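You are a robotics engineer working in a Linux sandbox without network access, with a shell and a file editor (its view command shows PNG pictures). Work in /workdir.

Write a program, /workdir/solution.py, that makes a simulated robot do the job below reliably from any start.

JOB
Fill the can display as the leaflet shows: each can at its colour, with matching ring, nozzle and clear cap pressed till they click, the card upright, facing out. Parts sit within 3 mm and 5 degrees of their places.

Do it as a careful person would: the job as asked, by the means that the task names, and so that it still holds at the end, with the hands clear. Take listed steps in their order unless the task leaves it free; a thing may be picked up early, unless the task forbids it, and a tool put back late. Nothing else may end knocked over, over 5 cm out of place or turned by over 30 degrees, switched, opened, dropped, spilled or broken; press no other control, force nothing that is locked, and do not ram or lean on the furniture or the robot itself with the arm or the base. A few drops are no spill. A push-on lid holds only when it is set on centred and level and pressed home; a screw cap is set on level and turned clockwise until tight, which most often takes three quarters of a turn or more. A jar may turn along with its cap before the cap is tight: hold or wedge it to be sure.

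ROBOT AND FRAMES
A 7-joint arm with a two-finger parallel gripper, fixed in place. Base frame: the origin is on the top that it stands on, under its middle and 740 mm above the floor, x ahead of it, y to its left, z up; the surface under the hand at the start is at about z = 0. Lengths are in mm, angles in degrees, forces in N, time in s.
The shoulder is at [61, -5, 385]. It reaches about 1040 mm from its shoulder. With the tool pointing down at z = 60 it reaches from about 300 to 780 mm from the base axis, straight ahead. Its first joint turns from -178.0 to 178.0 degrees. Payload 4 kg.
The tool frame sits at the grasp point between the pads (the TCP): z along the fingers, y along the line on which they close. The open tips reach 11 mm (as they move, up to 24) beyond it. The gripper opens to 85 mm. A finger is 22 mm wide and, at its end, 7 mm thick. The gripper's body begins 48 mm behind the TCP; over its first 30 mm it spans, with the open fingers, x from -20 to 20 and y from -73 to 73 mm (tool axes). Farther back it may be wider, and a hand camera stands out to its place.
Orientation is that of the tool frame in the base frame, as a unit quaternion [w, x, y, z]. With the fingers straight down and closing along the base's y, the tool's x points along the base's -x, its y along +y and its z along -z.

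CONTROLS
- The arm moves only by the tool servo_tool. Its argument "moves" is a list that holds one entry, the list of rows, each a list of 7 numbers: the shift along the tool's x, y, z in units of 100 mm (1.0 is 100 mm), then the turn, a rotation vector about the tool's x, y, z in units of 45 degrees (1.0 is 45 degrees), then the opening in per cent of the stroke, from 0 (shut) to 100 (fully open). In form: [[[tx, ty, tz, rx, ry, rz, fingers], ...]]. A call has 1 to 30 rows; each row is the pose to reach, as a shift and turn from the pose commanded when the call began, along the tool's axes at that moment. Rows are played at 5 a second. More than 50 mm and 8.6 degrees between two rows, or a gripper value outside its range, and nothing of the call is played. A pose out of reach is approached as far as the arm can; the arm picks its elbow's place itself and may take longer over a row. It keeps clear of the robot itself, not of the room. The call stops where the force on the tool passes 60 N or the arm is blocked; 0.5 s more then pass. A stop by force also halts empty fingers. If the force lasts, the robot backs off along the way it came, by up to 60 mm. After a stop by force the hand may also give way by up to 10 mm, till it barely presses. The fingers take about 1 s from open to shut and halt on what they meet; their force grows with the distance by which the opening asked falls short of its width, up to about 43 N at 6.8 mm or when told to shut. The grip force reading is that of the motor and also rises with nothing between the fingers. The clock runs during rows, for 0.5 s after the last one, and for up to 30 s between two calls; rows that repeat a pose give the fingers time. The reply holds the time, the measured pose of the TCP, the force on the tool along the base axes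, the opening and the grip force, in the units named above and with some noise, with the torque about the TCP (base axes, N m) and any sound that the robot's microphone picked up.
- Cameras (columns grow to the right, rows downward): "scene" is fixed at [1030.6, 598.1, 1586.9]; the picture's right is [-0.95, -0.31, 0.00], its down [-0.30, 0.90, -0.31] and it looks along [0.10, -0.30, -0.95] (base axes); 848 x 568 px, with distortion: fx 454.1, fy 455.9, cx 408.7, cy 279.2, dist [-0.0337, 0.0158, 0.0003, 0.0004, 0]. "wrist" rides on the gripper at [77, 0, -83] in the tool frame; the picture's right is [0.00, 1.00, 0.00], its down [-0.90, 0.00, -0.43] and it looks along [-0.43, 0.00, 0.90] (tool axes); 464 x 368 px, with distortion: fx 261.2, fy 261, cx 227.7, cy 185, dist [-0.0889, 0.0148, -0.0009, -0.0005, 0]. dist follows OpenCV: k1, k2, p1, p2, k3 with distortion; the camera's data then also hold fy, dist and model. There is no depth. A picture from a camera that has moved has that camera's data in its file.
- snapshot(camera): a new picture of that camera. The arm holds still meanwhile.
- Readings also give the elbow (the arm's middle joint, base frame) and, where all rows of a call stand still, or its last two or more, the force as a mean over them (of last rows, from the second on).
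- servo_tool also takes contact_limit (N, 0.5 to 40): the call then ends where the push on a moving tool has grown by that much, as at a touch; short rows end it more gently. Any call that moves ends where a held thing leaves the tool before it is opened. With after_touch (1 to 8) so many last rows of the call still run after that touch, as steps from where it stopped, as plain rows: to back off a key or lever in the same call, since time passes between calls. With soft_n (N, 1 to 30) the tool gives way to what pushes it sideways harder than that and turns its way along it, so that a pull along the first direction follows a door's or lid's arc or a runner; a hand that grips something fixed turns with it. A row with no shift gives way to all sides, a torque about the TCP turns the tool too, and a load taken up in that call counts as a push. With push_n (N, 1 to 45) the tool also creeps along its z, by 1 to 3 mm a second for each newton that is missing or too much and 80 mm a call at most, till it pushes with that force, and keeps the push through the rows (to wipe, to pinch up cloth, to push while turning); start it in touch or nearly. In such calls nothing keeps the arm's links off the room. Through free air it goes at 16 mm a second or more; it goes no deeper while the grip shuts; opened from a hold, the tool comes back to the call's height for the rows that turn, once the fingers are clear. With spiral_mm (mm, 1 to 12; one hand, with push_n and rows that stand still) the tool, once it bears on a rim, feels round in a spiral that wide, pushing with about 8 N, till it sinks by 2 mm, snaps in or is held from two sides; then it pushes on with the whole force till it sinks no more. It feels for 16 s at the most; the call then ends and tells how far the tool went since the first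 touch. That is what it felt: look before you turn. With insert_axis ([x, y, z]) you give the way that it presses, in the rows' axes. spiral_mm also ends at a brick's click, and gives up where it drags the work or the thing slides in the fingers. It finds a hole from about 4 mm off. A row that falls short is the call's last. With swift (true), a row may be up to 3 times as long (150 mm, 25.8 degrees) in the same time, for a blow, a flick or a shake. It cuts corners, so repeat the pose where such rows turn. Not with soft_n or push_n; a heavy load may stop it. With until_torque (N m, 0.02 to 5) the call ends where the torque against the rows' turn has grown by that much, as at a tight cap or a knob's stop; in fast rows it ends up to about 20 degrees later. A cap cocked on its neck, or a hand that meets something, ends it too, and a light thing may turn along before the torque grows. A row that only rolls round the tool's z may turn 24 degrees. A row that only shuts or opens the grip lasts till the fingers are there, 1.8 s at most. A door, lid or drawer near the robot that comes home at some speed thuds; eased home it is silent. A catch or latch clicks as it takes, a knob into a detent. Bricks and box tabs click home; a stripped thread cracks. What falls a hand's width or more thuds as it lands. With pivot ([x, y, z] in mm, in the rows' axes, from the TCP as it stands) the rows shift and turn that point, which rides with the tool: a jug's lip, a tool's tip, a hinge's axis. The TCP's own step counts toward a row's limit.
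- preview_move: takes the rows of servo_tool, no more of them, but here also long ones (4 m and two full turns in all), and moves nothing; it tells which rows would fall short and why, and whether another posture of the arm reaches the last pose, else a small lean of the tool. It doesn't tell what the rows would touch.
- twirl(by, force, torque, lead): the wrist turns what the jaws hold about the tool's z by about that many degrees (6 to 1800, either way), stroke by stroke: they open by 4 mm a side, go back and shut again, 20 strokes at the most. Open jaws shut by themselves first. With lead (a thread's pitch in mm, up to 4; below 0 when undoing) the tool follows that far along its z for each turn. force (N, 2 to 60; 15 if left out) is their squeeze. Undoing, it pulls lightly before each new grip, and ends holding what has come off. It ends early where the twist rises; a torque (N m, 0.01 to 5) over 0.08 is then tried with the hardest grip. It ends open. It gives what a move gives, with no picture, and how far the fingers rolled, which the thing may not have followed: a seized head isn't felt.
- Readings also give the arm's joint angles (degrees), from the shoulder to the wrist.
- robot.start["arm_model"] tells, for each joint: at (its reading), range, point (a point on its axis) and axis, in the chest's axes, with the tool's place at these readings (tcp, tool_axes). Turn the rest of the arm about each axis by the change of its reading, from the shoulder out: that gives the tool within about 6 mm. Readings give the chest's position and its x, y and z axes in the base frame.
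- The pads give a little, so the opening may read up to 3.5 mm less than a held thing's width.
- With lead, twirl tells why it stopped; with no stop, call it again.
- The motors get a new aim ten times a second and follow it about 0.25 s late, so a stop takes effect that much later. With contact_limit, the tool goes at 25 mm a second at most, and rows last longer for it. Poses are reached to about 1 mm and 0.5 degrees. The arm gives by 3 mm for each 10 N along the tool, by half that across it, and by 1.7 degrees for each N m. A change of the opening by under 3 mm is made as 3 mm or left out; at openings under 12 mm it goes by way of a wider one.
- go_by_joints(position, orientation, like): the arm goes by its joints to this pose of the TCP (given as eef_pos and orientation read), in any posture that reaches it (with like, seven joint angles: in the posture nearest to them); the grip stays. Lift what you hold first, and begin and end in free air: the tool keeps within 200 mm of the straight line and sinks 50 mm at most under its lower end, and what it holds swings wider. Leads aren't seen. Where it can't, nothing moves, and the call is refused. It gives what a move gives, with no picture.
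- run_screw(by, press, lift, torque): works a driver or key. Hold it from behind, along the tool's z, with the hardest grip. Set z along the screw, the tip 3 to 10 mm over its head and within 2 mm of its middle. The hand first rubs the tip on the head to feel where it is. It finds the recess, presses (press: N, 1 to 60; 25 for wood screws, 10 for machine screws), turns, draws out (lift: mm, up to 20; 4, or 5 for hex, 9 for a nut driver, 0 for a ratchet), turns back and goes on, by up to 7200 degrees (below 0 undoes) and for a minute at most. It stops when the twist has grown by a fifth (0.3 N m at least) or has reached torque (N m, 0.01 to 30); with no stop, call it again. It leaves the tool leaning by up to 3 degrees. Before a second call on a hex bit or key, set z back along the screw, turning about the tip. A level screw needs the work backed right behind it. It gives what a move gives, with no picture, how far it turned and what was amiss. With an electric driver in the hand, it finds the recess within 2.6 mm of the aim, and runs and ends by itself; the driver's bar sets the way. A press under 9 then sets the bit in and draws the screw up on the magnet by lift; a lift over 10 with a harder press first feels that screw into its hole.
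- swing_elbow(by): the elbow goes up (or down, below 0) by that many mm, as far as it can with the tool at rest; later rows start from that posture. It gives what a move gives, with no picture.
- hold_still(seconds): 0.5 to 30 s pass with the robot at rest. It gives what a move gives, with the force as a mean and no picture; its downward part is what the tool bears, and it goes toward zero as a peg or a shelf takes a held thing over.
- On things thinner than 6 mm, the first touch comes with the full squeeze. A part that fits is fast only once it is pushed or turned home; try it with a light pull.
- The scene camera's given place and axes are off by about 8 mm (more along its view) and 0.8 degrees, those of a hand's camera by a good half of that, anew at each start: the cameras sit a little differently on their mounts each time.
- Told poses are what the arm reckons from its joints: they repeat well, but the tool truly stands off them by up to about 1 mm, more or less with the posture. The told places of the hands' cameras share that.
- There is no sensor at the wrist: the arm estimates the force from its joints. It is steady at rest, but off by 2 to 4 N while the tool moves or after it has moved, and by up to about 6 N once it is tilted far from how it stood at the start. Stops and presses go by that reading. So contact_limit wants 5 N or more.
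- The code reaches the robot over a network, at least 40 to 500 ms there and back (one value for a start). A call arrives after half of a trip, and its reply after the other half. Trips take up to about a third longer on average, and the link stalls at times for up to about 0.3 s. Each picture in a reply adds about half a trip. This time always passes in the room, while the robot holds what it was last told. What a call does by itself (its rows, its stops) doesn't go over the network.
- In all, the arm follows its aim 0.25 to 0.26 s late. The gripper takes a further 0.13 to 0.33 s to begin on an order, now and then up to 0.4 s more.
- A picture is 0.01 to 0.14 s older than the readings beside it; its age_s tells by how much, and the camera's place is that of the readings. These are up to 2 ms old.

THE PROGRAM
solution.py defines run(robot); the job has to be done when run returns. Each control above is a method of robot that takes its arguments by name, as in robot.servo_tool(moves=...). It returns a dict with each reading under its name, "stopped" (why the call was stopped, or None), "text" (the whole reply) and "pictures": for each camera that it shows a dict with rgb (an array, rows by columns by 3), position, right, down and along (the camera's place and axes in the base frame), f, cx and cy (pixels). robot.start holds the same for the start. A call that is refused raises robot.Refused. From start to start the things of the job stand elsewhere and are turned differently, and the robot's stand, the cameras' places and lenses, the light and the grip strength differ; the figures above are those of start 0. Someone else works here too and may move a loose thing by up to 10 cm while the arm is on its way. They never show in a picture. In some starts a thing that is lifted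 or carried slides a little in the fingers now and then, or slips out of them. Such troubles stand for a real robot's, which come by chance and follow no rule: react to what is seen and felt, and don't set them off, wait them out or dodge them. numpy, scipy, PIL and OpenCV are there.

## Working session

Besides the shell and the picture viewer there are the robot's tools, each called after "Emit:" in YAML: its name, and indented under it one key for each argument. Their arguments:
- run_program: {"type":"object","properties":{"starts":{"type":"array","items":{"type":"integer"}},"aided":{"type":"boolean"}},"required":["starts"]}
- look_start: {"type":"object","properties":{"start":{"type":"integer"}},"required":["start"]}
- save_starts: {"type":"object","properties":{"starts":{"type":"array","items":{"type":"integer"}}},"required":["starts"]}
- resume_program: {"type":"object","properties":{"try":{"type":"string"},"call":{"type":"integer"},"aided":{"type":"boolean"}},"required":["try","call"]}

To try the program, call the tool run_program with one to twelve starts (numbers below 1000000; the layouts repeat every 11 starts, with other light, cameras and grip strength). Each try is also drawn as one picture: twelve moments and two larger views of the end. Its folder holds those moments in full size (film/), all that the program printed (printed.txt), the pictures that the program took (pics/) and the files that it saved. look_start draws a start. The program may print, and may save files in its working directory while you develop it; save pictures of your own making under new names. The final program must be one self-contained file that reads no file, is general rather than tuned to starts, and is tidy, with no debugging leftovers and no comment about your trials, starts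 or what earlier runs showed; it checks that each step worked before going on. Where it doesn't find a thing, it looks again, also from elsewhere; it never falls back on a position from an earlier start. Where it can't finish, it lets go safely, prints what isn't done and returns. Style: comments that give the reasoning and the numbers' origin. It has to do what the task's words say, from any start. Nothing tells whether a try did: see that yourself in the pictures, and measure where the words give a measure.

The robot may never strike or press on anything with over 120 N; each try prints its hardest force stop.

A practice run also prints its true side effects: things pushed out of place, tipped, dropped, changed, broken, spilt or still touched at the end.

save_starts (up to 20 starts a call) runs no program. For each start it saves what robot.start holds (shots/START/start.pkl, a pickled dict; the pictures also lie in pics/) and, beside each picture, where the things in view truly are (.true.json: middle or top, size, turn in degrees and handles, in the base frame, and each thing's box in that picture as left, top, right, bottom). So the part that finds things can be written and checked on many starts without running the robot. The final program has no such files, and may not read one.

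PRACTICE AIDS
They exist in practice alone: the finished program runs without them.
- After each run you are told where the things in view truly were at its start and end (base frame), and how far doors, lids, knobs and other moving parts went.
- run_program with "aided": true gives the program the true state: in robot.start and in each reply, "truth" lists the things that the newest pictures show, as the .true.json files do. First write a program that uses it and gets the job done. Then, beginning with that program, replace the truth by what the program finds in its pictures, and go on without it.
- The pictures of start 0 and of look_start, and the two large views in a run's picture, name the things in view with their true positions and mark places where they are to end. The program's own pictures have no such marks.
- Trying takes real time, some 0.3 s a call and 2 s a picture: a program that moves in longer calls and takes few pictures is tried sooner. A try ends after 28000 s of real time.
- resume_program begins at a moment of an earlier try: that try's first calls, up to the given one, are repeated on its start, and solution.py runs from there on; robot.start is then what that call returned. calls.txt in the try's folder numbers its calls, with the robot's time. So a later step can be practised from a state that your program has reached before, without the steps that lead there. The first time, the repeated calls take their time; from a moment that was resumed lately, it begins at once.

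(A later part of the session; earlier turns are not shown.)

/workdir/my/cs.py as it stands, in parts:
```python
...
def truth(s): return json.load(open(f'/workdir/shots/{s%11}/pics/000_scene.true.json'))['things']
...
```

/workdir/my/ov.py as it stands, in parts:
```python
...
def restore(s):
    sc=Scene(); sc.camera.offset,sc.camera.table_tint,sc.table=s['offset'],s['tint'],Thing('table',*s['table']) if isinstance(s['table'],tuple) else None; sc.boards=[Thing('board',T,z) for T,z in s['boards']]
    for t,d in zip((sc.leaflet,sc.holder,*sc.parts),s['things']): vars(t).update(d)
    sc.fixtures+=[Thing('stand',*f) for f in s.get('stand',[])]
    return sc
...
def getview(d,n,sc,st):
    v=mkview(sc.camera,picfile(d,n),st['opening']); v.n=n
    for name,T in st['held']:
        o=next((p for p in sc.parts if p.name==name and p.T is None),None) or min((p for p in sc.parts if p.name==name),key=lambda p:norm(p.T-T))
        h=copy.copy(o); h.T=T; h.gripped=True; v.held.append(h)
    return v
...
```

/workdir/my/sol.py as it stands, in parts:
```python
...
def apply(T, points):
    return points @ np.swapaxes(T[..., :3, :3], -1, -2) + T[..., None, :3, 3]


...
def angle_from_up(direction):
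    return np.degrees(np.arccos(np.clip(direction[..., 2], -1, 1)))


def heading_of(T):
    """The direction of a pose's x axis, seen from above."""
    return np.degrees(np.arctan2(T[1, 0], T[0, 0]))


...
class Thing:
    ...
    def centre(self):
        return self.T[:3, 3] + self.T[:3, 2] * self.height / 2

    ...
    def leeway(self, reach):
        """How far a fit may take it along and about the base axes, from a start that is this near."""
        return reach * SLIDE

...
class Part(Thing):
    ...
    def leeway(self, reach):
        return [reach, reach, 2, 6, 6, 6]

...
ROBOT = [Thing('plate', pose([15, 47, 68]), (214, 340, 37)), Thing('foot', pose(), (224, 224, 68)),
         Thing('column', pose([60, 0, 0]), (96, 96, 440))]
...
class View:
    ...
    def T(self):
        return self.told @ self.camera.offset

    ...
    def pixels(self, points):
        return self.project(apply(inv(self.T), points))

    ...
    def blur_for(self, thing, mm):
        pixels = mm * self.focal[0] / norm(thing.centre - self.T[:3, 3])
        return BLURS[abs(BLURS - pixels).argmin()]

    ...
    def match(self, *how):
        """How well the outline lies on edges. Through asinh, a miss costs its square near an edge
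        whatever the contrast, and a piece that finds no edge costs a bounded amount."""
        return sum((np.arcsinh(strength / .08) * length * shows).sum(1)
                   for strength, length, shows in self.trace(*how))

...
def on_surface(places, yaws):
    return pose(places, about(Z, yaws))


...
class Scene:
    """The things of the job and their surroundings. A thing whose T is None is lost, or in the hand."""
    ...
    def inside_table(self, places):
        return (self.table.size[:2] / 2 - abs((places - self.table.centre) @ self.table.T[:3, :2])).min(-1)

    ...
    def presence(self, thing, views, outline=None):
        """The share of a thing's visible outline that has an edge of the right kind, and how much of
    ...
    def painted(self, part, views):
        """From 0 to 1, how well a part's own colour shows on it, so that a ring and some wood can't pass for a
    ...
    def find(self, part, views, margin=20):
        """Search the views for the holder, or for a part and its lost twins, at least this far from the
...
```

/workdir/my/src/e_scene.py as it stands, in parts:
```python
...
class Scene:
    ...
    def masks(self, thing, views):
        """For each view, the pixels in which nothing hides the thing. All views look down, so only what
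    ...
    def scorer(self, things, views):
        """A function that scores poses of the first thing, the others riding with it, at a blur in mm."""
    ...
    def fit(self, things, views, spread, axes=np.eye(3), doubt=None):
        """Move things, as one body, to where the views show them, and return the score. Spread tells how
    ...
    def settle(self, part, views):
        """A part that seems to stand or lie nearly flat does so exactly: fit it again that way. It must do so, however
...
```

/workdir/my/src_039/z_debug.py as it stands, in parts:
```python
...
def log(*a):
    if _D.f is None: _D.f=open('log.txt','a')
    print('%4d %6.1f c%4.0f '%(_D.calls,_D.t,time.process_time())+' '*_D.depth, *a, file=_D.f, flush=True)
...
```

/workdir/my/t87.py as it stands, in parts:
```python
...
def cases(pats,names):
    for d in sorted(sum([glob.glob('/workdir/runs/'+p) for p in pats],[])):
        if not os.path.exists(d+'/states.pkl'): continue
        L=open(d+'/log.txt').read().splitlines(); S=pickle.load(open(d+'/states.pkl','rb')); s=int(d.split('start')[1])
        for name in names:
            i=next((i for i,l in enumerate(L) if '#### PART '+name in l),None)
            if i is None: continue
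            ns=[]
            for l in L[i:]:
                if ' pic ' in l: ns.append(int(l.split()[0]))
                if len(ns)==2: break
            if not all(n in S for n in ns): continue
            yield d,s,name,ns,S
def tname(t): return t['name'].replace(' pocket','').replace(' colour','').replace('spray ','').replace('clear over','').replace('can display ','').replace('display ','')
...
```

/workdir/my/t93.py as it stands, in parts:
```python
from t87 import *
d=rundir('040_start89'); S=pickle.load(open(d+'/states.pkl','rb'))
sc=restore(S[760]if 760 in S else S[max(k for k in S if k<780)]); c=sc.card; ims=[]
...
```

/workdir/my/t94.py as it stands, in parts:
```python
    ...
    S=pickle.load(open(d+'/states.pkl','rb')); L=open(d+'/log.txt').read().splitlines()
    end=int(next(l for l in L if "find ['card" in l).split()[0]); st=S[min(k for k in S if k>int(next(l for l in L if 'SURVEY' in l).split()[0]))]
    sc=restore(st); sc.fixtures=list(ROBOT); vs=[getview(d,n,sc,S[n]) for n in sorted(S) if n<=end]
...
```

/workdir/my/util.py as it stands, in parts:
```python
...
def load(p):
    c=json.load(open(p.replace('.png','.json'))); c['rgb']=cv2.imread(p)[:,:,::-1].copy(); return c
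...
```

```bash
cd /workdir/my; cat src/h_job.py
```

```text
# ----------------------------------------------------------------------------------- the job

HOVER = 45          # a carried part arrives this far above where it would first touch
# Where a part rests on its mate instead of going in, these offsets are tried in turn. A ring has
# the least play, 1.3 mm all round, so the offsets are that far apart.
PECKS = [(0, 0), (0, 0)] + [(r * np.cos(a), r * np.sin(a)) for r, turn in ((1.6, 0), (3, .5))
                            for a in (np.array([0, 3, 1, 4, 2, 5]) + turn) * np.pi / 3]
# Overview pictures as (bearing, the camera's distance from the base axis, its height, its pitch outwards).
SWEEP = ([(b, 450, 520, 15) for b in (3, -25, -53)] + [(b, 390, 520, -15) for b in (-63, -30, 3, 36, 69)]
         + [(b, 450, 520, 15) for b in (80, 55, 30)])


class Job:
    def __init__(self, robot):
        self.scene = Scene()
        self.arm = Arm(robot, self.scene)
        self.planner = Planner(self.arm)
        self.holder_shows = None

    # -- looking

    def look_at(self, place, distance, count, subject=(), earlier=(), side=(0, 0, 0)):
        views = []
        for _ in range(count):
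            self.arm.travel(self.planner.vantage(place, distance, [*earlier, *views], subject, side))
            views.append(self.arm.look())
        return views

    def glance(self, *how, **more):
        """Like look_at, but a place that is out of the camera's reach just gives no pictures."""
        try:
            return self.look_at(*how, **more)
        except Dropped:
            raise
        except Trouble:
            return []

    def sweep(self):
        """Pictures of the whole table. Only the room straight ahead is known to be free, so the arm
        first swings there; from then on the hand stays well inside what it has seen to be table."""
        arm, views, seen = self.arm, [], None
        arm.rise(max(400 - arm.T[2, 3], 0))
        x, y, _ = arm.T[:3, 3] - SHOULDER
        arm.travel(arm.joints - np.degrees(np.arctan2(y, x)) * np.eye(7)[0])
        for bearing, out, height, pitch in SWEEP:
            eye = SHOULDER * X + cylindrical(out, np.radians(bearing), height)
            if seen is None or abs(bearing) < 10 or cv2.pointPolygonTest(seen, tuple(eye[:2]), True) > 125:
                axes = downward(bearing + 180, -pitch - 25.5)
                arm.travel(easiest(pose(eye - axes @ CAMERA[:3, 3], axes))[0])
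                views.append(arm.look())
                seen = cv2.convexHull(self.scene.bare_table(views))
        return views

    def survey(self):
        scene, arm = self.scene, self.arm
        arm.fingers(STROKE)
        views = self.sweep()
        scene.find_table(views)
        # A guess that has stood up to further looks needs less merit.
        for enough in (1.1, .95, .8, .65):
            count, found = len(views), scene.find_leaflet(views) > enough
            if not found:
                views += self.glance(scene.leaflet.centre, 480, 2, [scene.leaflet], views, -.3 * scene.leaflet.T[:3, 1])
            for place in self.search_places(arm.T[:3, 3]):
                if sum(view.shows(place, 750) for view in views) < 2:
                    views += self.glance(place, 480, 1, earlier=views)
            if len(views) > count:
                scene.find_table(views)
            if found:
                break
        else:
            raise Trouble('the leaflet, which stands in the way of the arm, cannot be made out')
        arm.unknown_below = 140             # the cans are the next tallest
        if not scene.find(scene.holder, views):
            views += self.search(scene.holder)
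        views += self.look_at(scene.holder.centre, 290, 4, [scene.holder])
        scene.calibrate(views)
        scene.fit([scene.leaflet], views, 3 * SLIDE)
        scene.find_boards(views)
        # Most parts stand on or near the boards. Whatever else seems to be a part gets two close looks too.
        for board in scene.boards:
            views += self.look_at(board.centre, 330, 2)
        for _ in range(2):
            scene.find_parts(views)
            count = len(views)
            for part in scene.known([scene.leaflet, scene.holder]):
                close = [view for view in views if view.shows(part.centre, 450)]
                views += self.look_at(part.centre, 300, 2 - len(close), scene.parts, close)
            if len(views) == count:
                break
        for part in scene.parts[:4] + [scene.card]:
            if part.T is None:
                self.search(part)
        scene.fixtures.append(Thing("card's stand", scene.card.T, (100, 26, 18)))
        arm.unknown_below = 0

    def search_places(self, near):
        """Places to look at, one picture's width apart over the table, the nearest first."""
        places = chart_points(0, step=220).reshape(-1, 3)
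        places = places[(self.scene.inside_table(places) > 20) & (norm(places - SHOULDER * X, axis=1) < 950)]
        places = [p for p in places if min(t.distance(p[None] + Z)[0] for t in self.scene.known() + ROBOT) > 0]
        return sorted(places, key=lambda p: norm(p - near))

    def search(self, thing):
        """Look round the place where a thing was last, then ever further off, till the latest pictures
        show it. Further rounds look from other sides, and give places where it was missed another chance.
        They also go beyond the table as it is known: the leaflet can hide 70 mm of it, and a part may roll there."""
        scene = self.scene
        near = np.array([520., 0, 0]) if thing.last_seen is None else thing.last_seen
        for side, margin in zip(cylindrical(.1, np.radians([0, 135, 270]), 0), (20, -80, -80)):
            views = []
            for place in [near] + self.search_places(near):
                fresh = self.glance(place, 340, 2 + (place is near), side=side)
                views = views[-4:] + fresh
                if fresh and scene.find(thing, views, margin):
                    return views
            thing.missed_at = []
        raise Halt(f'the {thing.name} is nowhere to be seen')

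    def has_left(self, part, views):
        """Whether a part's place looks empty. Shade can feign that, so it is believed once for each place."""
        if any(norm(part.centre - place) < 5 for place in part.alarms) or not self.scene.gone(part, views):
            return False
        part.alarms.append(part.centre)
        return True

    def examine(self, part):
        """Measure a loose part from two sides; from two more if it shows faintly or does not stand.
        Return the pictures, and whether they bear it out."""
        scene, views, needed = self.scene, [], part.evident

        def look_twice(within):
            places = part.centre + np.outer([-1, 0, 1], part.T[:3, 0]) * (part.size[0] - part.width) / 3
            for side in (.4, -.4):
                views.extend(self.glance(places, 165 + part.height / 2, 1, [part], views, side * part.telling))
            if not views:
                return 0
            scene.locate(part, views, part.centre, within, part.T)
            return scene.presence(part, views)[0]

        present = look_twice(8 + part.height / 10)
        if present > needed / 2 and (present < needed or part.toppled and part.round):
            look_twice(8)
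            needed *= .75 if part.round else 1          # the card never shows faintly
        scene.right_way_up(part, views)
        present = scene.presence(part, views)[0] * scene.painted(part, views)
        return views, present > needed and not self.has_left(part, views)

    def inspect(self, part):
        """Make sure where a part is. Anything near it that has gone from its place is found again too,
        since it may now stand in the hand's way."""
        scene, part.missed_at = self.scene, []
        for _ in range(4):
            if part.T is None:
                self.search(part)
            part.last_seen = part.centre
            views, there = self.examine(part)
            if there:
                scene.settle(part, views)
                part.last_pose = part.T
                gone = [p for p in scene.known([part, scene.leaflet]) if not p.seated and scene.gone(p, views)]
                for other in gone:
                    self.find_again(other, views)
                if not gone or not self.has_left(part, self.look_at(part.centre, 200, 1, [part])):
                    return views
            part.missed_at.append(part.last_seen)
            scene.find(part, views)
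        raise Trouble(f'the {part.name} cannot be made out')

    def find_again(self, thing, views):
        thing.last_seen = thing.centre
        if not self.scene.find(thing, views):
            self.search(thing)

    # -- taking

    def check_place(self, part, views):
        """Take one more picture of a part that the hand is coming to, and fit it afresh."""
        views.append(self.arm.look())
        before = part.T
        self.scene.fit([part], views, [1.5, 1.5, 0, 0, 0, 1.5], doubt=[2, 2, 0, 0, 0, 2])
        if norm(part.T[:3, 3] - before[:3, 3]) > 5 or self.has_left(part, views[-1:]):
            part.T = before
            raise Trouble(f'the {part.name} is no longer where it was')

    def pick(self, part):
        """Take a part and lift it. Tell whether it may go straight to its place."""
        arm, scene = self.arm, self.scene
        arm.fingers(STROKE)
        self.inspect(part)
        if part is scene.card:
            self.stand_card()
        _, tool, above = self.planner.take(part)
        if tool is None:
            raise Trouble(f'the hand finds no room to take the {part.name}')
        relative, may_insert = inv(part.T) @ tool, not part.needs_standing
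        arm.fingers(part.width + 2 * PLAY)
        arm.travel(above)
        top, views = arm.T[2, 3], []
        try:
            self.check_place(part, views)
            arm.reach(shifted(part.T @ relative, (top - tool[2, 3]) * Z))
            if arm.feel(part.T @ relative) and arm.T[2, 3] > tool[2, 3] + 2:
                part.shunned.append(tool)
                raise Trouble(f'the fingers met something beside the {part.name}')
            self.check_place(part, views)
            arm.reach(part.T @ relative)
            arm.take(part)
        except Trouble:
            arm.rise(top - arm.T[2, 3])
            raise
        bottom = apply(arm.T @ arm.grip, part.skin())[:, 2].min()
        tops = [t.top for t in scene.known([scene.leaflet]) if t.distance(arm.T[None, :3, 3])[0] < 150]
        arm.rise(max(max(tops, default=0) + 20 - bottom, 60))
        return may_insert

    # -- a card that has fallen over

    def stand_card(self):
        """Lying flat, the card can't be taken by its faces, and a grip from edge to edge would spoil it. So
        it is slid to a side of the holder, which the cans make heavy enough, and tipped up against that."""
        card = self.scene.card
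        for _ in range(15):
            if not card.toppled:
                return
            if not card.lying:
                self.lay_card_down()
            else:
                place, way = self.planner.tipping_place()
                along, _, across = apply(inv(place), card.centre[None])[0]
                turn = (heading_of(place) - heading_of(card.T) + 180) % 360 - 180
                if abs(turn) > 8:
                    way = self.planner.turning_way(place)
                if abs(turn) > 8 and norm(way) < 16:
                    self.turn_card(np.clip(turn, -120, 120))
                elif abs(turn) > 8 or abs(along) > 12 or not 0 < across < 48:
                    self.drag_card(way)
                else:
                    self.tip_card_up(place @ pose(along * X))
            self.arm.fingers(STROKE)
            self.check_display(self.inspect(card))
        raise Trouble('the card could not be stood up')

    def set_fingertips(self, paths, opening):
        """Feel the fingertips down at the start of the easiest of these paths. Return the hand's poses along
        it, at the height that was felt."""
        arm, paths = self.arm, paths @ pose(-fingertip(opening) * Z)
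        cost, joints = self.planner.path_costs(np.hstack([shifted(paths[:, :1], 60 * Z), shifted(paths, 12 * Z)]),
                                               opening, ignore=[self.scene.card])
        if not np.isfinite(cost.min()):
            raise Trouble('the hand finds no room at the card')
        path = paths[cost.argmin()]
        arm.fingers(opening)
        arm.travel(joints[cost.argmin(), 0])
        self.check_place(self.scene.card, [])
        arm.reach(shifted(path[0], 20 * Z))
        arm.feel(shifted(path[0], -12 * Z))
        return shifted(path, (arm.T - path[0])[2, 3] * Z)

    def drag_card(self, way):
        """The pads grip its face better than the table does."""
        card, share = self.scene.card, np.linspace(0, 1, 8)
        heading, lean = grid(HEADINGS, [5, 20, 35])
        axes = downward(heading[:, None], lean[:, None] * (1 - share) + 5 * share)
        path = self.set_fingertips(pose(card.centre + np.outer(share, way), axes), 20)
        self.arm.follow(path[1:], step=7, rest=3, push_n=TOUCH)
        self.arm.rise(60)
        card.T = shifted(card.T, way + (2 - card.centre[2]) * Z)

    def turn_card(self, by):
        """The fingers stand on either side of it without gripping, which gives it 13 degrees of slack."""
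        card = self.scene.card
        headings = heading_of(card.T) + np.add.outer([0, 180], np.linspace(0, by + 13 * np.sign(by), 10))
        path = self.set_fingertips(pose(card.centre, downward(headings)), card.height + 7)
        self.arm.follow(shifted(path, 1.5 * Z), rest=3)
        self.arm.rise(60)
        card.T = pose(card.centre, about(Z, by)) @ shifted(card.T, -card.centre)

    def tip_card_up(self, place):
        """The sides of the fingertips push its lower edge against the holder, and swing its upper edge round
        that, on a circle that is tight enough to pin it with 6 N. On a 4 mm edge that would not hold for long.
        So one finger leads and lifts the edge, while the other stays down and then takes over with its flank."""
        arm, card, out = self.arm, self.scene.card, place[:3, 2]
        angle = np.radians(np.r_[0, 0, 0, 0:14:2.7, 13.5, 13.5, 18:91:4.5])
        across, up = 58.5 * np.cos(angle) + 2.5 * np.sin(angle), 65 * np.sin(angle) - 1
        across[:2], up[0] = [((apply(card.T, card.skin()) - place[:3, 3]) @ out).max() + 9, 68], 0
        lead, drop = np.interp(np.arange(len(angle)), [8, 10], [4, -4]), np.clip(up - 1, 0, 13)
        # The fingertips are 22 mm wide and 57 mm apart, so a degree's turn parts them by a millimetre.
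        tips = place[:3, 3] + np.outer(across + 2 + 11, out) + np.outer(up - drop / 2, Z)
        axes = about(Z, lead) @ about(out, drop) @ downward(heading_of(place) + np.array([[90], [-90]]))
        arm.follow(self.set_fingertips(pose(tips, axes), 50)[1:], step=8, rest=2)
        arm.follow([shifted(arm.aim, 10 * out), shifted(arm.aim, 10 * out + 40 * Z)])
        card.T = on_surface((place[:3, 3] + 2 * out) * [1, 1, 0], heading_of(place))

    def lay_card_down(self):
        """It stands on its head, so it is pushed over, away from the holder."""
        arm, card = self.arm, self.scene.card
        away = card.T[:3, 1] * np.sign(card.T[:3, 1] @ (card.centre - self.scene.holder.centre))
        tips = card.centre + (26 + fingertip(0)) * Z + np.outer([-22, 20], away)
        paths = pose(tips, downward(HEADINGS)[:, None])
        cost, joints = self.planner.path_costs(np.hstack([shifted(paths[:, :1], 60 * Z), paths]), 0, ignore=[card])
        if not np.isfinite(cost.min()):
            raise Trouble('the hand finds no room at the card')
        arm.fingers(0)
        arm.travel(joints[cost.argmin(), 0])
        arm.follow(paths[cost.argmin()], step=10)
        arm.rise(60)
        card.last_seen, card.T = (card.centre + 40 * away) * [1, 1, 0], None

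    # -- putting

    def check_grip(self, view):
        """See whether the part has slid or swung between the pads. What lies behind it can feign
        that, so the same must show again from higher up, against another background. Only coloured
        parts show well enough in the hand; for the others it is left to feel."""
        arm = self.arm
        if arm.load is self.scene.card:
            return self.check_card_grip(view)
        grip = self.seen_grip(view) if arm.load.colour else arm.grip
        if not np.allclose(grip, arm.grip):
            arm.rise(35)
            again = self.seen_grip(arm.look())
            if norm(apply(again - grip, arm.load.skin()), axis=1).mean() < 1.5 + arm.load.height / 40:
                arm.grip, view.held[0].T = again, view.tool @ again

    def check_card_grip(self, view):
        """Measure where the card is along its length, if it hangs straight under the camera."""
        arm, held = self.arm, view.held[0]
        if abs(arm.grip[0, 2]) < .1:
            shifts = np.arange(-9, 9, .25)
            poses = held.T @ pose(np.outer(shifts, X))
            scores = view.match(held.ends, inv(view.T) @ poses, BLURS[1], view.unhidden(hand=False), True)
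            held.T = poses[(scores - abs(shifts) / 2).argmax()]
            arm.grip = inv(view.tool) @ held.T

    def seen_grip(self, view):
        """A picture from one side tells a slide, a shift and a swing apart poorly, so each further freedom
        must pay for itself with a clearly better match. Of a small part it can only tell a slide."""
        held = view.held[0]
        axes = view.tool[:3, :3] @ about(Y, np.degrees(np.arctan2(*view.tool[2, [0, 2]])))      # z is up
        score = self.scene.scorer([held], [view])
        slides = shifted(held.T, np.outer(np.linspace(-1, .5, 46) * min(held.height / 2, 20), axes[:, 2]))
        poses = [held.T, slides[score(slides, .5).argmax()]]
        for swing in (0, 3) if held.height > 30 else ():
            self.scene.fit([held], [view], [2, 0, 3, 0, swing, 0], axes)
            poses.append(held.T)
            held.T = poses[0]
        scores = score(np.array(poses), 1)
        return inv(view.tool) @ poses[(scores / [1, 1.15, 1.3, 1.42][:len(poses)]).argmax()]

    def check_display(self, views):
        """Measure the holder, and tell whether it is about where it was."""
        scene = self.scene
        before = scene.holder.T
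        scene.fit(scene.display(), views, 2 * SLIDE)
        present, visible = scene.presence(scene.holder, views[-1:], scene.holder.outline)
        if visible > .1 and present < self.holder_shows:
            self.find_again(scene.holder, views[-1:])
            if abs(scene.holder.T - before).max() < 3:
                self.holder_shows = present - .1        # a false alarm
            return False
        return abs(scene.holder.T - before)[:3, 3].max() < 8 and norm(turn_between(before, scene.holder.T)) < 3

    def hand_for(self, goal):
        """The hand pose, nearest to the present one, that holds the load at a goal."""
        arm = self.arm
        if arm.load.round:
            turn = goal[:3, :3].T @ (arm.aim @ arm.grip)[:3, :3]
            goal = goal @ pose(axes=about(Z, np.degrees(np.arctan2(turn[1, 0] - turn[0, 1], turn[0, 0] + turn[1, 1]))))
        return goal @ inv(arm.grip)

    def deliver(self, part, may_insert):
        """Bring the part in the hand home if this grip allows it, else to where it can be taken anew."""
        arm = self.arm
        for _ in range(6):
            home, tool, above = self.planner.bring(part, arm.grip, may_insert)
            goal = tool @ arm.grip
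            arm.travel(above)
            view = arm.look()
            self.check_grip(view)
            if norm(turn_between(self.hand_for(goal), tool)) > 8:
                continue
            if not home:
                self.set_down(part, goal)
                may_insert = True
            else:
                in_holder = inv(self.scene.home(part)) @ goal
                if self.check_display([view]):
                    may_insert = self.insert(part, in_holder, view)
            if not arm.load:
                return
        raise Trouble(f'the {part.name} could not be brought to its place')

    def set_down(self, part, goal):
        arm = self.arm
        arm.reach(shifted(self.hand_for(goal), 22 * Z))
        arm.feel(shifted(self.hand_for(goal), -6 * Z))
        if part is self.scene.card:
            return self.regrip_card(goal[2, 3])
        arm.release()
        arm.rise(part.top - arm.T[2, 3] + 50)

    def regrip_card(self, floor):
        """Only an upright hand fits between the caps. So the card is stood on its edge, where the
        half-open fingers keep it from falling while the hand rights itself about them."""
        arm, card = self.arm, self.scene.card
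        arm.release(5)
        card.T = on_surface([*card.T[:2, 3], floor], heading_of(card.T))
        arm.reach(card.T @ inv(upright_grip(card, arm.grip)))
        arm.take(card)
        arm.rise(60)

    def insert(self, part, in_holder, first_view):
        """Feel the part into its place and leave it there. Return False if it will not go in with
        this grip; if the holder has moved, the part just stays in the hand."""
        arm, scene, views = self.arm, self.scene, [first_view]
        clicks, lift = arm.clicks, (part.entry + 12) * Z
        for peck in PECKS if part.round else PECKS[:3]:
            arm.reach(shifted(self.hand_for(scene.home(part) @ in_holder), lift))
            views.append(arm.look())
            self.check_grip(views[-1])
            if not self.check_display(views):
                arm.rise(HOVER)
                return True
            # A touch may shift the holder, so only the next picture counts after it.
            views, home = [], scene.home(part)
            tool = shifted(self.hand_for(home @ in_holder), home[:3, :2] @ peck)
            arm.reach(shifted(tool, lift))
            if part.round or self.lead_card_in(tool):
                arm.feel(shifted(tool, -7 * Z))
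            is_in = arm.T[2, 3] - tool[2, 3] < part.engaged
            fast = arm.clicks > clicks or is_in and (not part.snaps or arm.press(22))
            if fast or arm.T[2, 3] - tool[2, 3] < min(part.engaged, 5):
                self.leave(part, fast)
                return True
            arm.reach(shifted(tool, lift))
        arm.rise(HOVER)
        return False

    def lead_card_in(self, tool):
        """The slot is only 1.4 mm longer than the card, and chamfered only along its sides. So the card is
        tipped, one corner goes in well short of the slot's end and slides up to it, and the other follows."""
        arm = self.arm

        def tipped(along, lift):
            return tool @ arm.grip @ pose([along, 0, lift], about(Y, 4)) @ inv(arm.grip)

        arm.reach(tipped(-2.5, 22))
        if arm.feel(tipped(-2.5, 9.5)):
            return False
        arm.feel(tipped(1, 9.5))
        return not arm.feel(tipped(.7, 3))

    def leave(self, part, fast):
        """Let go of a part that is in its place, and make sure that it is."""
        arm, scene, tool = self.arm, self.scene, self.arm.aim
        arm.release()
        part.T = part.last_pose = scene.home(part)
        part.sunk = max(scene.holder.height - part.seat_z, 0)
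        arm.rise(max(part.top - arm.T[2, 3] + 45, 50))
        if not fast:
            self.press_home(part)
        if part is scene.card:
            self.see_card_home(tool)
        part.seated = True
        views = [arm.look()]
        self.check_display(views)
        if isinstance(part, Can) and scene.gone(part, views):
            part.seated = False
            raise Trouble(f'the {part.name} did not stay in its place')

    def see_card_home(self, tool):
        """Look at the card from in front, and measure how deep and how level it stands in its slot. There is
        no room to take it again; if it has stuck, the shut fingers come back to where they left it and push."""
        arm, scene, card, above = self.arm, self.scene, self.scene.card, self.arm.joints
        for _ in range(3):
            views = self.look_at(card.centre, 220, 2, [card], side=-.6 * card.T[:3, 1])
            scene.fit(scene.display(), views, 2 * SLIDE)
            card.T = home = scene.home(card)
            scene.fit([card], views, [1.5, .7, 3, 1.5, 2, 0], home[:3, :3])
            scene.face_card(views)
            lean, tilt, yaw = abs(turn_between(home, card.T))
            if scene.presence(card, views)[0] < card.evident / 2:
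                raise Trouble('the card did not stay in its place')
            if (card.T - home)[2, 3] < 3 and tilt < 2.5 and max(lean, yaw) < 6:
                return
            card.T = home
            arm.travel(above)
            arm.fingers(0)
            arm.reach(shifted(tool, 22 * Z))
            arm.feel(tool)
            arm.rise(60)
            arm.fingers(STROKE)
        raise Halt('the card does not stand right in its slot')

    def press_home(self, part):
        """A weak grip slides on a part before it clicks; then the fingertips press on its top instead."""
        arm = self.arm
        opening = 25 if isinstance(part, Ring) else 0       # astride the valve cup, or together
        arm.fingers(opening)
        heading = np.degrees(np.arctan2(arm.T[1, 1], arm.T[0, 1])) - 90
        tool = pose(part.T[:3, 3] + (part.height + fingertip(opening)) * Z, downward(heading))
        clicks = arm.clicks
        arm.reach(shifted(tool, 30 * Z))
        arm.reach(shifted(tool, 12 * Z))
        there = arm.feel(shifted(tool, -7 * Z))
        clicked = arm.clicks > clicks or there and arm.press(35)
        arm.rise(50)
        arm.fingers(STROKE)
        if not (there or clicked):
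            part.last_seen, part.T = part.centre * [1, 1, 0], None
            raise Trouble(f'the {part.name} fell off its can')
        if not clicked:
            if isinstance(part, Ring):          # upside down it goes on just as far, but can't click
                part.T = part.last_pose = turned_over(part.T, part)
            raise Trouble(f'the {part.name} did not click')

    # -- the whole

    def fit_part(self, part):
        # In its place the holder has a presence of 0.9 or more; pushed along its length, of up to 0.8.
        may_insert, self.holder_shows = True, .82
        for _ in range(12):         # turning a part over takes up to four
            try:
                if not self.arm.load:
                    may_insert = self.pick(part)
                self.deliver(part, may_insert)
            except Trouble as trouble:
                print(f'{trouble}; trying again')
            if part.seated:
                return
        raise Trouble(f'the {part.name} could not be fitted')

    def fill(self):
        scene = self.scene
        self.survey()
        for kind in (Can, Ring, Nozzle, Cap, Card):
            # The nearest first, since the hand leans over them to reach the farther ones.
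            parts = sorted((p for p in scene.parts if isinstance(p, kind)),
                           key=lambda p: np.inf if p.T is None else norm((p.centre - SHOULDER)[:2]))
            for part, pocket in zip(parts, COLOURS):
                if kind in (Nozzle, Cap):
                    part.pocket = pocket
                self.fit_part(part)

    def withdraw(self):
        """Put down what is still in the hand, and lift the hand clear of everything."""
        arm = self.arm
        if arm.load:
            _, tool, above = self.planner.bring(arm.load, arm.grip, False)
            arm.travel(above)
            arm.feel(shifted(tool, -7 * Z))
            arm.release()
        arm.rise(max(280 - arm.T[2, 3], 0))


def run(robot):
    job = Job(robot)
    # Whatever ends the work, the hand lets go and leaves.
    for step, failure in ((job.fill, 'Stopped'), (job.withdraw, 'The hand may not be clear')):
        try:
            step()
        except Exception as trouble:
            print(f'{failure}: {trouble}.')
    left = [part.name for part in job.scene.parts if not part.seated]
    print('Not done: ' + ', '.join(left) + '.' if left else 'The display is filled.')
```

```bash
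cd /workdir/my; cat src/d_vision.py; cat t82.py
```

```text
# ------------------------------------------------------------------------------------ vision

# Weights on red, green and blue by which each tint rises into a thing, scaled so that a good edge
# gives about 0.5. A clear cap only makes what lies behind it a little bluer.
TINTS = {'red': (1, -.7, -.3), 'yellow': (-.2, 1.4, -1.2), 'green': (-.9, 1.5, -.6),
         'blue': (-.6, -.4, 1), 'clear': (0, -4, 4), 'white': (0, -1.5, 1.5), 'paper': (1.5, -1.5, 0),
         'edge': (-.8, .8, 0)}
BLURS = np.array([.8, 1.4, 2.5, 4.5])


def sample(image, pixels):
    flat = np.clip(pixels, -9, 999).astype(np.float32).reshape(-1, pixels.shape[-2], 2)
    values = cv2.remap(image, flat, None, cv2.INTER_LINEAR, borderMode=cv2.BORDER_REPLICATE)
    return values.reshape(pixels.shape[:-1] + image.shape[2:])


class Camera:
    """What is learnt about the wrist camera: its true pose in its told one, and how the table's
    green comes out in it, as log(red / green) and log(blue / green)."""

    def __init__(self):
        self.offset = np.eye(4)
        self.table_tint = None

    def learn_tint(self, views):
        """The table's green is the commonest tint near a known offset from that of the grey fingers, which
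        share the picture's colour cast. The light on them trades red for blue, but hardly changes the sum."""
        rgb = np.array([view.soft(BLURS[2]) * view.level + 8 for view in views])
        tints, light = np.log(rgb[..., ::2] / rgb[..., 1:2]), (rgb.mean(-1) > 50) & (rgb.max(-1) < 240)
        free = views[0].unhidden()
        grey = np.median(tints[:, cv2.dilate(free, np.ones((21, 21))) == 0], (0, 1))
        counts, edges, _ = np.histogram2d(*(tints[light & (free > 0)] - grey).T, np.linspace(-.4, .4, 161))
        red, blue = grid(*[(edges[1:] + edges[:-1]) / 2] * 2)
        likely = peak(red + blue, -.165, .035) * peak(red - blue, -.05, .12)
        best = (cv2.GaussianBlur(counts, (0, 0), 3).ravel() * likely).argmax()
        self.table_tint = grey + [red[best], blue[best]]


class View:
    """One picture of the wrist camera."""

    def __init__(self, camera, picture, opening):
        self.camera, self.opening, self.rgb = camera, opening, picture['rgb']
        axes = Rotation.from_matrix(np.array([picture[k] for k in ('right', 'down', 'along')]).T)
        self.told = pose(picture['position'], axes.as_matrix())
        self.tool = self.told @ inv(CAMERA)
        self.focal = np.array([picture['f'], picture.get('fy', picture['f'])])
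        self.middle = np.array([picture['cx'], picture['cy']])
        self.distortion = picture.get('dist', (0,) * 5)
        self.level = float(np.median(self.rgb[:len(self.rgb) * 5 // 8])) + 1
        self.blurred, self.held = {}, []

    @property
    def T(self):
        return self.told @ self.camera.offset

    def project(self, points):
        """Pixels of points that are given in the camera's frame."""
        depth = np.maximum(points[..., 2], 1)
        x, y = points[..., 0] / depth, points[..., 1] / depth
        k1, k2, p1, p2, k3 = self.distortion
        r2 = np.minimum(x * x + y * y, 3)
        k = 1 + r2 * (k1 + r2 * (k2 + r2 * k3)) + 2 * (p1 * y + p2 * x)
        return np.stack([x * k + p2 * r2, y * k + p1 * r2], -1) * self.focal + self.middle

    def pixels(self, points):
        return self.project(apply(inv(self.T), points))

    def shows(self, place, within):
        return norm(place - self.T[:3, 3]) < within and bool(sample(self.unhidden(), self.pixels(place[None]))[0])

    def between_pads(self, thing):
        """The camera looks in between the pads, so they hide nothing that lies there."""
        return abs((inv(self.tool) @ [*thing.centre, 1])[1]) + thing.width / 2 < self.opening / 2 + 4

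    def soft(self, blur):
        """The picture blurred, and scaled so that the median of its part above the fingers is 1."""
        if blur not in self.blurred:
            self.blurred[blur] = cv2.GaussianBlur(np.float32(self.rgb / self.level), (0, 0), blur)
        return self.blurred[blur]

    def blur_for(self, thing, mm):
        pixels = mm * self.focal[0] / norm(thing.centre - self.T[:3, 3])
        return BLURS[abs(BLURS - pixels).argmin()]

    def unhidden(self, things=(), hand=True):
        """1 for the pixels that neither the hand nor any of these things covers, else 0."""
        mask = np.zeros(self.rgb.shape[:2], np.uint8)
        mask[4:-4, 4:-4] = 1
        balls = hand_balls(self.opening)
        centres = apply(inv(self.T) @ self.tool, balls[:, :3])
        for centre, pixel, radius in zip(centres, self.project(centres), balls[:, 3]):
            if hand and radius < 10 and centre[2] > 20:
                size = (radius + 1.5) * self.focal[0] / centre[2] + 2
                cv2.circle(mask, pixel.round().astype(int), int(size), 0, -1)
        for thing in things:
            points = apply(inv(self.T) @ thing.T, thing.skin())
            points = points[points[:, 2] > 10]
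            if len(points) > 2:
                hull = cv2.convexHull(self.project(points).clip(-3000, 3000).round().astype(np.int32))
                cv2.fillConvexPoly(mask, hull, 0)
                cv2.polylines(mask, [hull], True, 0, 4)
        return mask

    def edges(self, cue, inner, outer, blur):
        """How strongly the cue rises from the outer to the inner pixels. Tints are compared
        cross-wise, not as ratios: shadows then count for nothing, and yet the measure is linear in
        the mix of two colours, so that it peaks right on a blurred edge."""
        a, b = sample(self.soft(blur), inner), sample(self.soft(blur), outer)
        light_a, light_b = a.mean(-1), b.mean(-1)
        light = light_a - light_b
        tint = a * light_b[..., None] - b * light_a[..., None]
        if cue == 'bright':
            return light
        if cue == 'any':
            return np.sqrt(2 * (tint * tint).sum(-1) + light * light / 4)
        rise = tint @ np.float32(TINTS[cue])
        if cue == 'yellow':
            # Near the camera's limit of 255 it is bleached paler than wood, and only its brightness is left to go by.
            bleached = np.clip((a[..., 1] * self.level - 225) / 20, 0, 1)
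            return rise + bleached * np.maximum(1.5 * light - rise, 0)
        return rise + light * .4 * (cue in ('white', 'paper', 'edge'))

    def trace(self, outline, poses, blur, mask, steady=False):
        """For the pieces of an outline at poses in the camera's frame: the strength of their cue, their
        lengths in pixels and whether they show. When steady, the first pose settles the last two
        for all, so that no pose gains by creeping out of cover or towards the camera."""
        eyes = -(poses[:, None, :3, 3] @ poses[:, :3, :3])[:, 0]
        for line, cue in outline(eyes):
            pixels = np.float32(self.project(apply(poses, line)))
            step, middle = np.diff(pixels, axis=1), (pixels[:, 1:] + pixels[:, :-1]) / 2
            length = np.hypot(step[..., 0], step[..., 1]) + 1e-6
            inward = step[..., ::-1] * np.float32([blur, -blur]) / length[..., None]
            rows = slice(1 if steady else None)
            yield (self.edges(cue, middle + inward, middle - inward, blur),
                   np.minimum(length[rows], 25), sample(mask, middle[rows]))

    def match(self, *how):
        """How well the outline lies on edges. Through asinh, a miss costs its square near an edge
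        whatever the contrast, and a piece that finds no edge costs a bounded amount."""
        return sum((np.arcsinh(strength / .08) * length * shows).sum(1)
                   for strength, length, shows in self.trace(*how))

    def shading_miss(self, points, normals, expected):
        """By what share of their brightest, in the mean, the places in view are lit otherwise than expected."""
        sight = self.T[:3, 3] - points[0]
        facing, light = np.maximum(normals @ sight / norm(sight) - .25, 0), self.tints(points)[2]
        misses = light / light[facing > 0].max() - expected / expected[facing > 0].max()
        return np.average(misses ** 2, weights=facing) ** .5

    def tints(self, points):
        """At these places: log(red / green) and log(blue / green) less the table's, and the light."""
        rgb = (sample(self.soft(BLURS[0]), self.pixels(points)) * self.level + 8) / 255
        return (np.log(rgb[..., 0] / rgb[..., 1]) - self.camera.table_tint[0],
                np.log(rgb[..., 2] / rgb[..., 1]) - self.camera.table_tint[1], rgb.mean(-1))


def peak(value, middle, width):
    return np.exp(-.5 * ((value - middle) / width) ** 2)


def likeness(kind, red, blue, light):
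    """How much charts of View.tints look like a kind of surface, from 0 to about 1. The middles and
    widths are those of the tints of each surface, in light and in shade."""
    def over_surroundings(chart, scale):
        # A median keeps the boards' edges, so they don't stand out as a blur would make them.
        levels = np.uint8(np.clip(chart * scale + 128, 0, 255))
        return (np.float32(levels) - cv2.medianBlur(levels, 31)) / scale

    if kind in COLOURS:
        hue = np.degrees(np.arctan2(blue - .04, red - .1))
        middle, width, grey = {'red': (-3, 25, .25), 'yellow': (-80, 18, .33), 'green': (-130, 25, .22),
                               'blue': (120, 35, .13)}[kind]
        strong = np.clip((np.hypot(blue - .04, red - .1) - grey) / .2, 0, 1)
        return strong * peak((hue - middle + 180) % 360, 180, width)
    if kind == 'table':
        return peak(red, 0, .045) * peak(blue, 0, .06) * (light > .2) * (light < .88)
    if kind == 'wood':
        return peak(red, .27, .11) * peak(blue, -.23, .09)
    if kind == 'bare':
        return likeness('table', red, blue, light) + likeness('wood', red, blue, light)
    if kind == 'other':
        return 1 - likeness('bare', red, blue, light)
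    if kind == 'white':
        return np.clip(over_surroundings(np.log(light) + blue, 100) / .4, 0, 1) * peak(blue, .04, .15)
    return np.clip(over_surroundings(blue, 300) / .05, -.5, 1)


def chart_points(z, middle=(430, 50), half=(660, 930), step=3):
    """A level grid of places. By default it spans all that the arm can reach."""
    x, y = np.meshgrid(*(np.arange(m - h, m + h, step) for m, h in zip(middle, half)), indexing='ij')
    return np.stack([x, y, np.full(x.shape, float(z))], -1)


def chart(views, kind, points, hidden_by=(), confirmed=False):
    """The likeness of places to a kind of surface, as a mean over the views that show them. Only
    what really lies at the grid's height falls on the same place in all views. To be confirmed,
    it must do so without its best view, which rules out glints."""
    values, weights = np.zeros((2, len(views)) + points.shape[:2], np.float32)
    for i, view in enumerate(views):
        shows = sample(view.unhidden(hidden_by), view.pixels(points))
        if shows.any():
            values[i] = shows * likeness(kind, *view.tints(points))
            weights[i] = shows * (500 / norm(points - view.T[:3, 3], axis=-1)) ** 2
    if confirmed:
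        np.put_along_axis(weights, (values + (weights > 0)).argmax(0)[None], 0, 0)
    return (values * weights).sum(0) / (weights.sum(0) + .15)


def streaks(values, length):
    """How well a thin line of this many cells, in any direction, lies on a chart at each place."""
    x, y = np.meshgrid(*[np.arange(length) - length // 2] * 2)
    lines = [np.float32(peak(x * np.sin(a) - y * np.cos(a), 0, .8) * (np.hypot(x, y) < length / 2))
             for a in np.radians(np.arange(0, 180, 5))]
    means = np.array([cv2.filter2D(values, -1, line / line.sum()) for line in lines])
    return means.max(0) - means.mean(0)


def summits(values, points, blur, floor, count):
    """The places of the highest local maxima of a chart."""
    values = cv2.GaussianBlur(values, (0, 0), blur / (points[1, 0, 0] - points[0, 0, 0]))
    found = (values == cv2.dilate(values, np.ones((7, 7)))) & (values > floor)
    return points[found][np.argsort(-values[found])[:count]]


def on_surface(places, yaws):
    return pose(places, about(Z, yaws))
from ov import *
class R: pass
def mkjob(d,n):
    S=pickle.load(open(d+'/states.pkl','rb')); st=S[max(k for k in S if k<=n)]
    r=R(); r.start=dict(orientation=[0,0,1,0],eef_pos=[500,0,300],force=[0,0,0],opening=85,**{'joint angles':[0,30,0,90,0,60,0]})
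    j=Job(r); sc=restore(st); j.scene=j.arm.scene=j.planner.scene=sc; j.arm.unknown_below=0
    return j
def lean(T): return 'lean%.0f head%.0f'%(angle_from_up(-T[:3,2]),np.degrees(np.arctan2(T[1,1],T[0,1]))-90)
def chain(j,p,noise=.7):
    for k in range(5):
        t=time.time(); c,tool,above=j.planner.take(p)
        if tool is None: print('   NO PLAN'); return
        may=not p.needs_standing
        grip=squared(inv(tool)@p.T,p); grip[[0,2],3]+=RANDOM.normal(0,noise,2); p.T=None; j.arm.load,j.arm.grip=p,grip
        home,t2,_=j.planner.bring(p,grip,may); j.arm.load=None
        p.T=t2@grip
        print('   c%.1f'%c,lean(tool),'->',lean(t2),p.centre,'t%.0f'%angle_from_up(p.T[:3,2]),home,'%.1fs'%(time.time()-t))
        if home: return
if __name__=='__main__':
  for s,n,name,near in [(74,215,'yellow ring',None),(72,260,'yellow ring',None),(73,649,'cap',(450,-200)),(71,760,'cap',(389,163)),(65,342,'yellow ring',None)]:
    j=mkjob(rundir(f'038_start{s}'),n)
    ps=[p for p in j.scene.parts if p.name==name and p.T is not None]; p=min(ps,key=lambda p:norm(p.centre[:2]-(near or 0)))
    if not p.toppled and name!='cap': p.T=turned_over(p.T,p)
    print(s,p.centre,angle_from_up(p.T[:3,2])); chain(j,p)
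```

```bash
cd /workdir/my; cat > t95.py <<'E'
from t87 import *
import sol
d='/workdir/runs/'+[x for x in os.listdir('/workdir/runs') if x.startswith('040_start89')][0]
S=pickle.load(open(d+'/states.pkl','rb')); L=open(d+'/log.txt').read().splitlines()
end=int(next(l for l in L if "find ['card" in l).split()[0]); st=S[min(k for k in S if k>int(next(l for l in L if 'SURVEY' in l).split()[0]))]
sc=restore(st); sc.fixtures=list(ROBOT); ns=[n for n in sorted(S) if n<=end]; vs=[getview(d,n,sc,S[n]) for n in ns]
for p in sc.parts[4:]: p.T=None
tr={tname(t):t for t in truth(89)}; print({k:v for k,v in tr['card'].items() if k!='box'})
lo=Scene.locate
def l2(s,part,views,place,within,guess=None):
    r=lo(s,part,views,place,within,guess)
    print(place.round(),[ns[vs.index(v)] for v in views],'->',part.centre.round(),'t%.0f h%.0f'%(angle_from_up(part.T[:3,2]),heading_of(part.T)),'sc%.0f'%r,s.presence(part,views),s.painted(part,views),s.inside_table(part.centre))
    return r
Scene.locate=l2
bs=Scene.best_start
def b2(s,thing,views,starts,mm,count=1):
    r=bs(s,thing,views,starts,mm,count); print('    start',apply(r[0],np.array([[0,0,35.]])).round(),heading_of(r[0]).round(),[v.blur_for(thing,mm) for v in views]); return r
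Scene.best_start=b2
sc.find(sc.card,vs)
E
python t95.py; sed -n '/^class Card/,$p' src/b_things.py
```

```text
{'name': 'display card', 'centre': [909.0, -89.0, 41.0], 'size': [110.0, 4.0, 65.0], 'yaw': 135.0, 'tilt': 0, 'foot_top_z': [8.0, 73.0]}
    start [[888. -52.  43.]] 120.0 [np.float64(2.5), np.float64(2.5), np.float64(1.4), np.float64(1.4)]
    start [[883. -61.  10.]] 135.0 [np.float64(2.5), np.float64(2.5), np.float64(1.4), np.float64(1.4)]
[910. -91.  71.] [43, 30, 35, 5] -> [878. -52.  46.] t9 h123 sc1066 (np.float32(0.6212558), np.float32(3.968169)) 0.5069422791905464 110.0067738439945
    start [[883. -55.  43.]] 130.0 [np.float64(2.5), np.float64(2.5), np.float64(2.5), np.float64(2.5)]
    start [[857. -62.  10.]] 45.0 [np.float64(2.5), np.float64(2.5), np.float64(2.5), np.float64(2.5)]
[862. -46.  71.] [43, 33, 41, 30] -> [876. -53.  48.] t5 h129 sc1064 (np.float32(0.62784666), np.float32(3.1962461)) 0.6464085925553702 111.79450056989253
    start [[ 895. -511.   35.]] 50.0 [np.float64(1.4), np.float64(1.4), np.float64(1.4), np.float64(1.4)]
    start [[ 972. -468.    2.]] 45.0 [np.float64(1.4), np.float64(1.4), np.float64(1.4), np.float64(1.4)]
[ 928. -487.   71.] [21, 43, 23, 25] -> [ 881. -521.   38.] t7 h50 sc457 (np.float32(0.43648726), np.float32(4.0)) 0.25 69.51379966950822
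    start [[ 861. -542.   35.]] 50.0 [np.float64(1.4), np.float64(1.4), np.float64(1.4), np.float64(1.4)]
    start [[ 919. -515.    2.]] 45.0 [np.float64(1.4), np.float64(1.4), np.float64(1.4), np.float64(1.4)]
[ 871. -538.   71.] [21, 43, 23, 25] -> [ 865. -536.   42.] t12 h52 sc520 (np.float32(0.49128532), np.float32(3.9733534)) 0.25 70.22939722764409
    start [[116. 219.  35.]] 100.0 [np.float64(1.4), np.float64(1.4), np.float64(1.4), np.float64(1.4)]
    start [[117. 177.   2.]] 90.0 [np.float64(1.4), np.float64(1.4), np.float64(1.4), np.float64(1.4)]
[130. 227.  71.] [9, 39, 17, 19] -> [108. 201.  27.] t15 h-90 sc579 (np.float32(0.5681917), np.float32(4.0)) 0.0 143.16974751155828
    start [[884. -57.  43.]] 130.0 [np.float64(2.5), np.float64(2.5), np.float64(2.5), np.float64(1.4)]
    start [[883. -60.  10.]] 135.0 [np.float64(2.5), np.float64(2.5), np.float64(2.5), np.float64(1.4)]
[928. -91.   8.] [43, 30, 35, 5] -> [878. -50.  46.] t8 h124 sc1037 (np.float32(0.60908616), np.float32(3.974004)) 0.4291351245004643 108.1572741031074
    start [[460. 124.  43.]] 50.0 [np.float64(2.5), np.float64(2.5), np.float64(2.5), np.float64(2.5)]
    start [[430. 124.  10.]] 60.0 [np.float64(2.5), np.float64(2.5), np.float64(2.5), np.float64(2.5)]
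[412.  86.   8.] [37, 39, 28, 33] -> [472. 143.  38.] t9 h-132 sc857 (np.float32(0.48675886), np.float32(3.5536256)) 0.0 258.47791851003706
    start [[527. 385.  43.]] 140.0 [np.float64(4.5), np.float64(4.5), np.float64(2.5), np.float64(2.5)]
    start [[492. 374.  10.]] 135.0 [np.float64(4.5), np.float64(4.5), np.float64(2.5), np.float64(2.5)]
[469. 410.   8.] [39, 37, 11, 13] -> [545. 368.  41.] t10 h132 sc1162 (np.float32(0.53002304), np.float32(4.0)) 0.0 48.48248357209172
    start [[446. 314.  43.]] 120.0 [np.float64(4.5), np.float64(4.5), np.float64(2.5), np.float64(2.5)]
    start [[466. 350.  10.]] 0.0 [np.float64(4.5), np.float64(4.5), np.float64(2.5), np.float64(2.5)]
[406. 347.   8.] [37, 39, 11, 9] -> [446. 312.  44.] t9 h-60 sc919 (np.float32(0.48689052), np.float32(3.6833723)) 0.0 157.9506352582974
    start [[479. 235.  43.]] 80.0 [np.float64(4.5), np.float64(2.5), np.float64(2.5), np.float64(2.5)]
    start [[494. 208.  10.]] 45.0 [np.float64(2.5), np.float64(2.5), np.float64(2.5), np.float64(2.5)]
[454. 197.   8.] [39, 37, 33, 13] -> [493. 207.   8.] t91 h-138 sc1014 (np.float32(0.72408086), np.float32(3.693662)) 0.0 198.90234670869367
class Card(Part):
    """Its printed, purple face looks along its -y; the back and the edges are white."""
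    size, evident, round = (110, 4, 65), .75, False
    # The hand does not fit any deeper between the caps, so the card slides the last bit down its slot.
    seat_z, short, entry, engaged, snaps = 8, 12, 10, -2, False
    holds, wall, bearing = (59, 45), (0, 65), 26

    @property
    def seat(self):
        return pose([0, -40, self.seat_z])

    @property
    def telling(self):
        return self.T[:3, 1] * (not self.lying)

    def leeway(self, reach):
        return [2 * reach, 2 * reach, 2, 3, 3, 5]

    def corners(self, eyes):
        """Round its silhouette: the corners are low on faces in view, and at the top on hidden ones."""
        left, right, face = np.where([eyes[:, 0] > -55, eyes[:, 0] < 55, abs(eyes[:, 1]) < 2], 65., self.sunk)
        top = np.full(len(eyes), 65.)
        z = np.stack([top, top, right, right, face, face, left, left, top], 1)
        x, y = np.array([[-1, 1, 1, 1, 1, -1, -1, -1, -1], [-1, -1, -1, 1, 1, 1, 1, -1, -1]]) * [[55], [2.1]]
        return np.stack(np.broadcast_arrays(x, y, z), -1)

    def outline(self, eyes):
        side = np.sign(eyes[:, None, 1:2])
        if self.lying:
            return [(rectangle(0, 32.5, 110, 65, 2, (6, 4))[:, [0, 2, 1]] * (side * Y + X + Z), 'any')]
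        corners = self.corners(eyes) * (side * Y + X + Z)
        top = rectangle(0, 0, 110, 4.4, 65, (8, 1)) * (side * (X + Y) + Z)
        sides = [np.linspace(corners[:, i], corners[:, i + 1], steps, endpoint=False, axis=1)
                 for i, steps in enumerate((6, 4, 1, 4, 6, 4, 1, 4))]
        # The upper edge is brighter than all behind it, but not always than the face in front of it.
        return [(top[:, :9], 'edge'), (top[:, 8:], 'any'), (np.hstack(sides + [corners[:, -1:]]), 'any')]

    marks = outline

    def paint(self, eyes):
        if abs(eyes[0, 1]) > .25 * norm(eyes[0]):
            return np.stack(grid(np.linspace(-45, 45, 7), [0], [28, 42, 56]), -1)[None]

    def ends(self, eyes):
        """The short edges: seen edge-on, they alone tell where it is along its length. An end face in
        shade shows only by its upper edge, one in the light only by its lower edge."""
        lower = [self.corners(eyes)[:, i:i + 2] for i in (2, 6)]
        return [(line, 'edge') for line in lower + [line * [1, 1, 0] + 65 * Z for line in lower]]
```

```bash
cd /workdir/my; cat >> t95.py <<'E'
Scene.locate=lo; Scene.best_start=bs
c=sc.card; use=[vs[ns.index(n)] for n in (43,30,35,5)]
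out=[]
for T in (on_surface([909,-89,8],135), on_surface([888,-52,8],120)):
    c.T=T
    print('raw',[sc.scorer([c],use)(T[None],mm)[0].round() for mm in (1.5,3.75,6)])
    s=sc.fit([c],use,c.leeway(3.75)); print(s,c.centre,heading_of(c.T),sc.presence(c,use),sc.painted(c,use))
    sc.settle(c,use); print(c.centre,heading_of(c.T),sc.presence(c,use),sc.painted(c,use))
    print([ (v.match(c.outline,(inv(v.T)@c.T)[None],1.4,m)).round() for v,m in zip(use,sc.masks(c,use))])
import cv2
ims=[]
for v in use:
    p=v.pixels(np.array([[909,-89,41.]]))[0].round().astype(int)
    im=np.pad(v.rgb,((80,80),(80,80),(0,0)))[p[1]:p[1]+160,p[0]:p[0]+160]
    ims.append(cv2.resize(im,None,fx=2.5,fy=2.5,interpolation=cv2.INTER_CUBIC))
cv2.imwrite('a.png',np.hstack(ims)[...,::-1])
print([ (b.centre.round(),b.size.round()) for b in sc.boards])
E
python t95.py | tail -10
```

```text
[454. 197.   8.] [39, 37, 33, 13] -> [493. 207.   8.] t91 h-138 sc1014 (np.float32(0.72408086), np.float32(3.693662)) 0.0 198.90234670869367
raw [np.float64(1296.0), np.float64(1276.0), np.float64(1099.0)]
1173.6847839355469 [898.6 -71.5  45.5] 133.6507484158021 (np.float32(0.6996114), np.float32(3.8243017)) 1.0
[898.6 -71.5  45.5] 133.6507484158021 (np.float32(0.6996114), np.float32(3.8243017)) 1.0
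[array([673.], dtype=float32), array([242.], dtype=float32), array([171.], dtype=float32), array([193.], dtype=float32)]
raw [np.float64(882.0), np.float64(1350.0), np.float64(1444.0)]
1068.1159439086914 [877.4 -51.7  46.2] 122.47491285477135 (np.float32(0.6235167), np.float32(3.9683516)) 0.4994705073629735
[877.4 -51.7  46.2] 122.47491285477135 (np.float32(0.6235167), np.float32(3.9683516)) 0.4994705073629735
[array([421.], dtype=float32), array([504.], dtype=float32), array([143.], dtype=float32), array([195.], dtype=float32)]
[(array([439., 252.,   4.]), array([302., 217.,   8.])), (array([ 842., -152.,    4.]), array([253., 188.,   8.]))]
```

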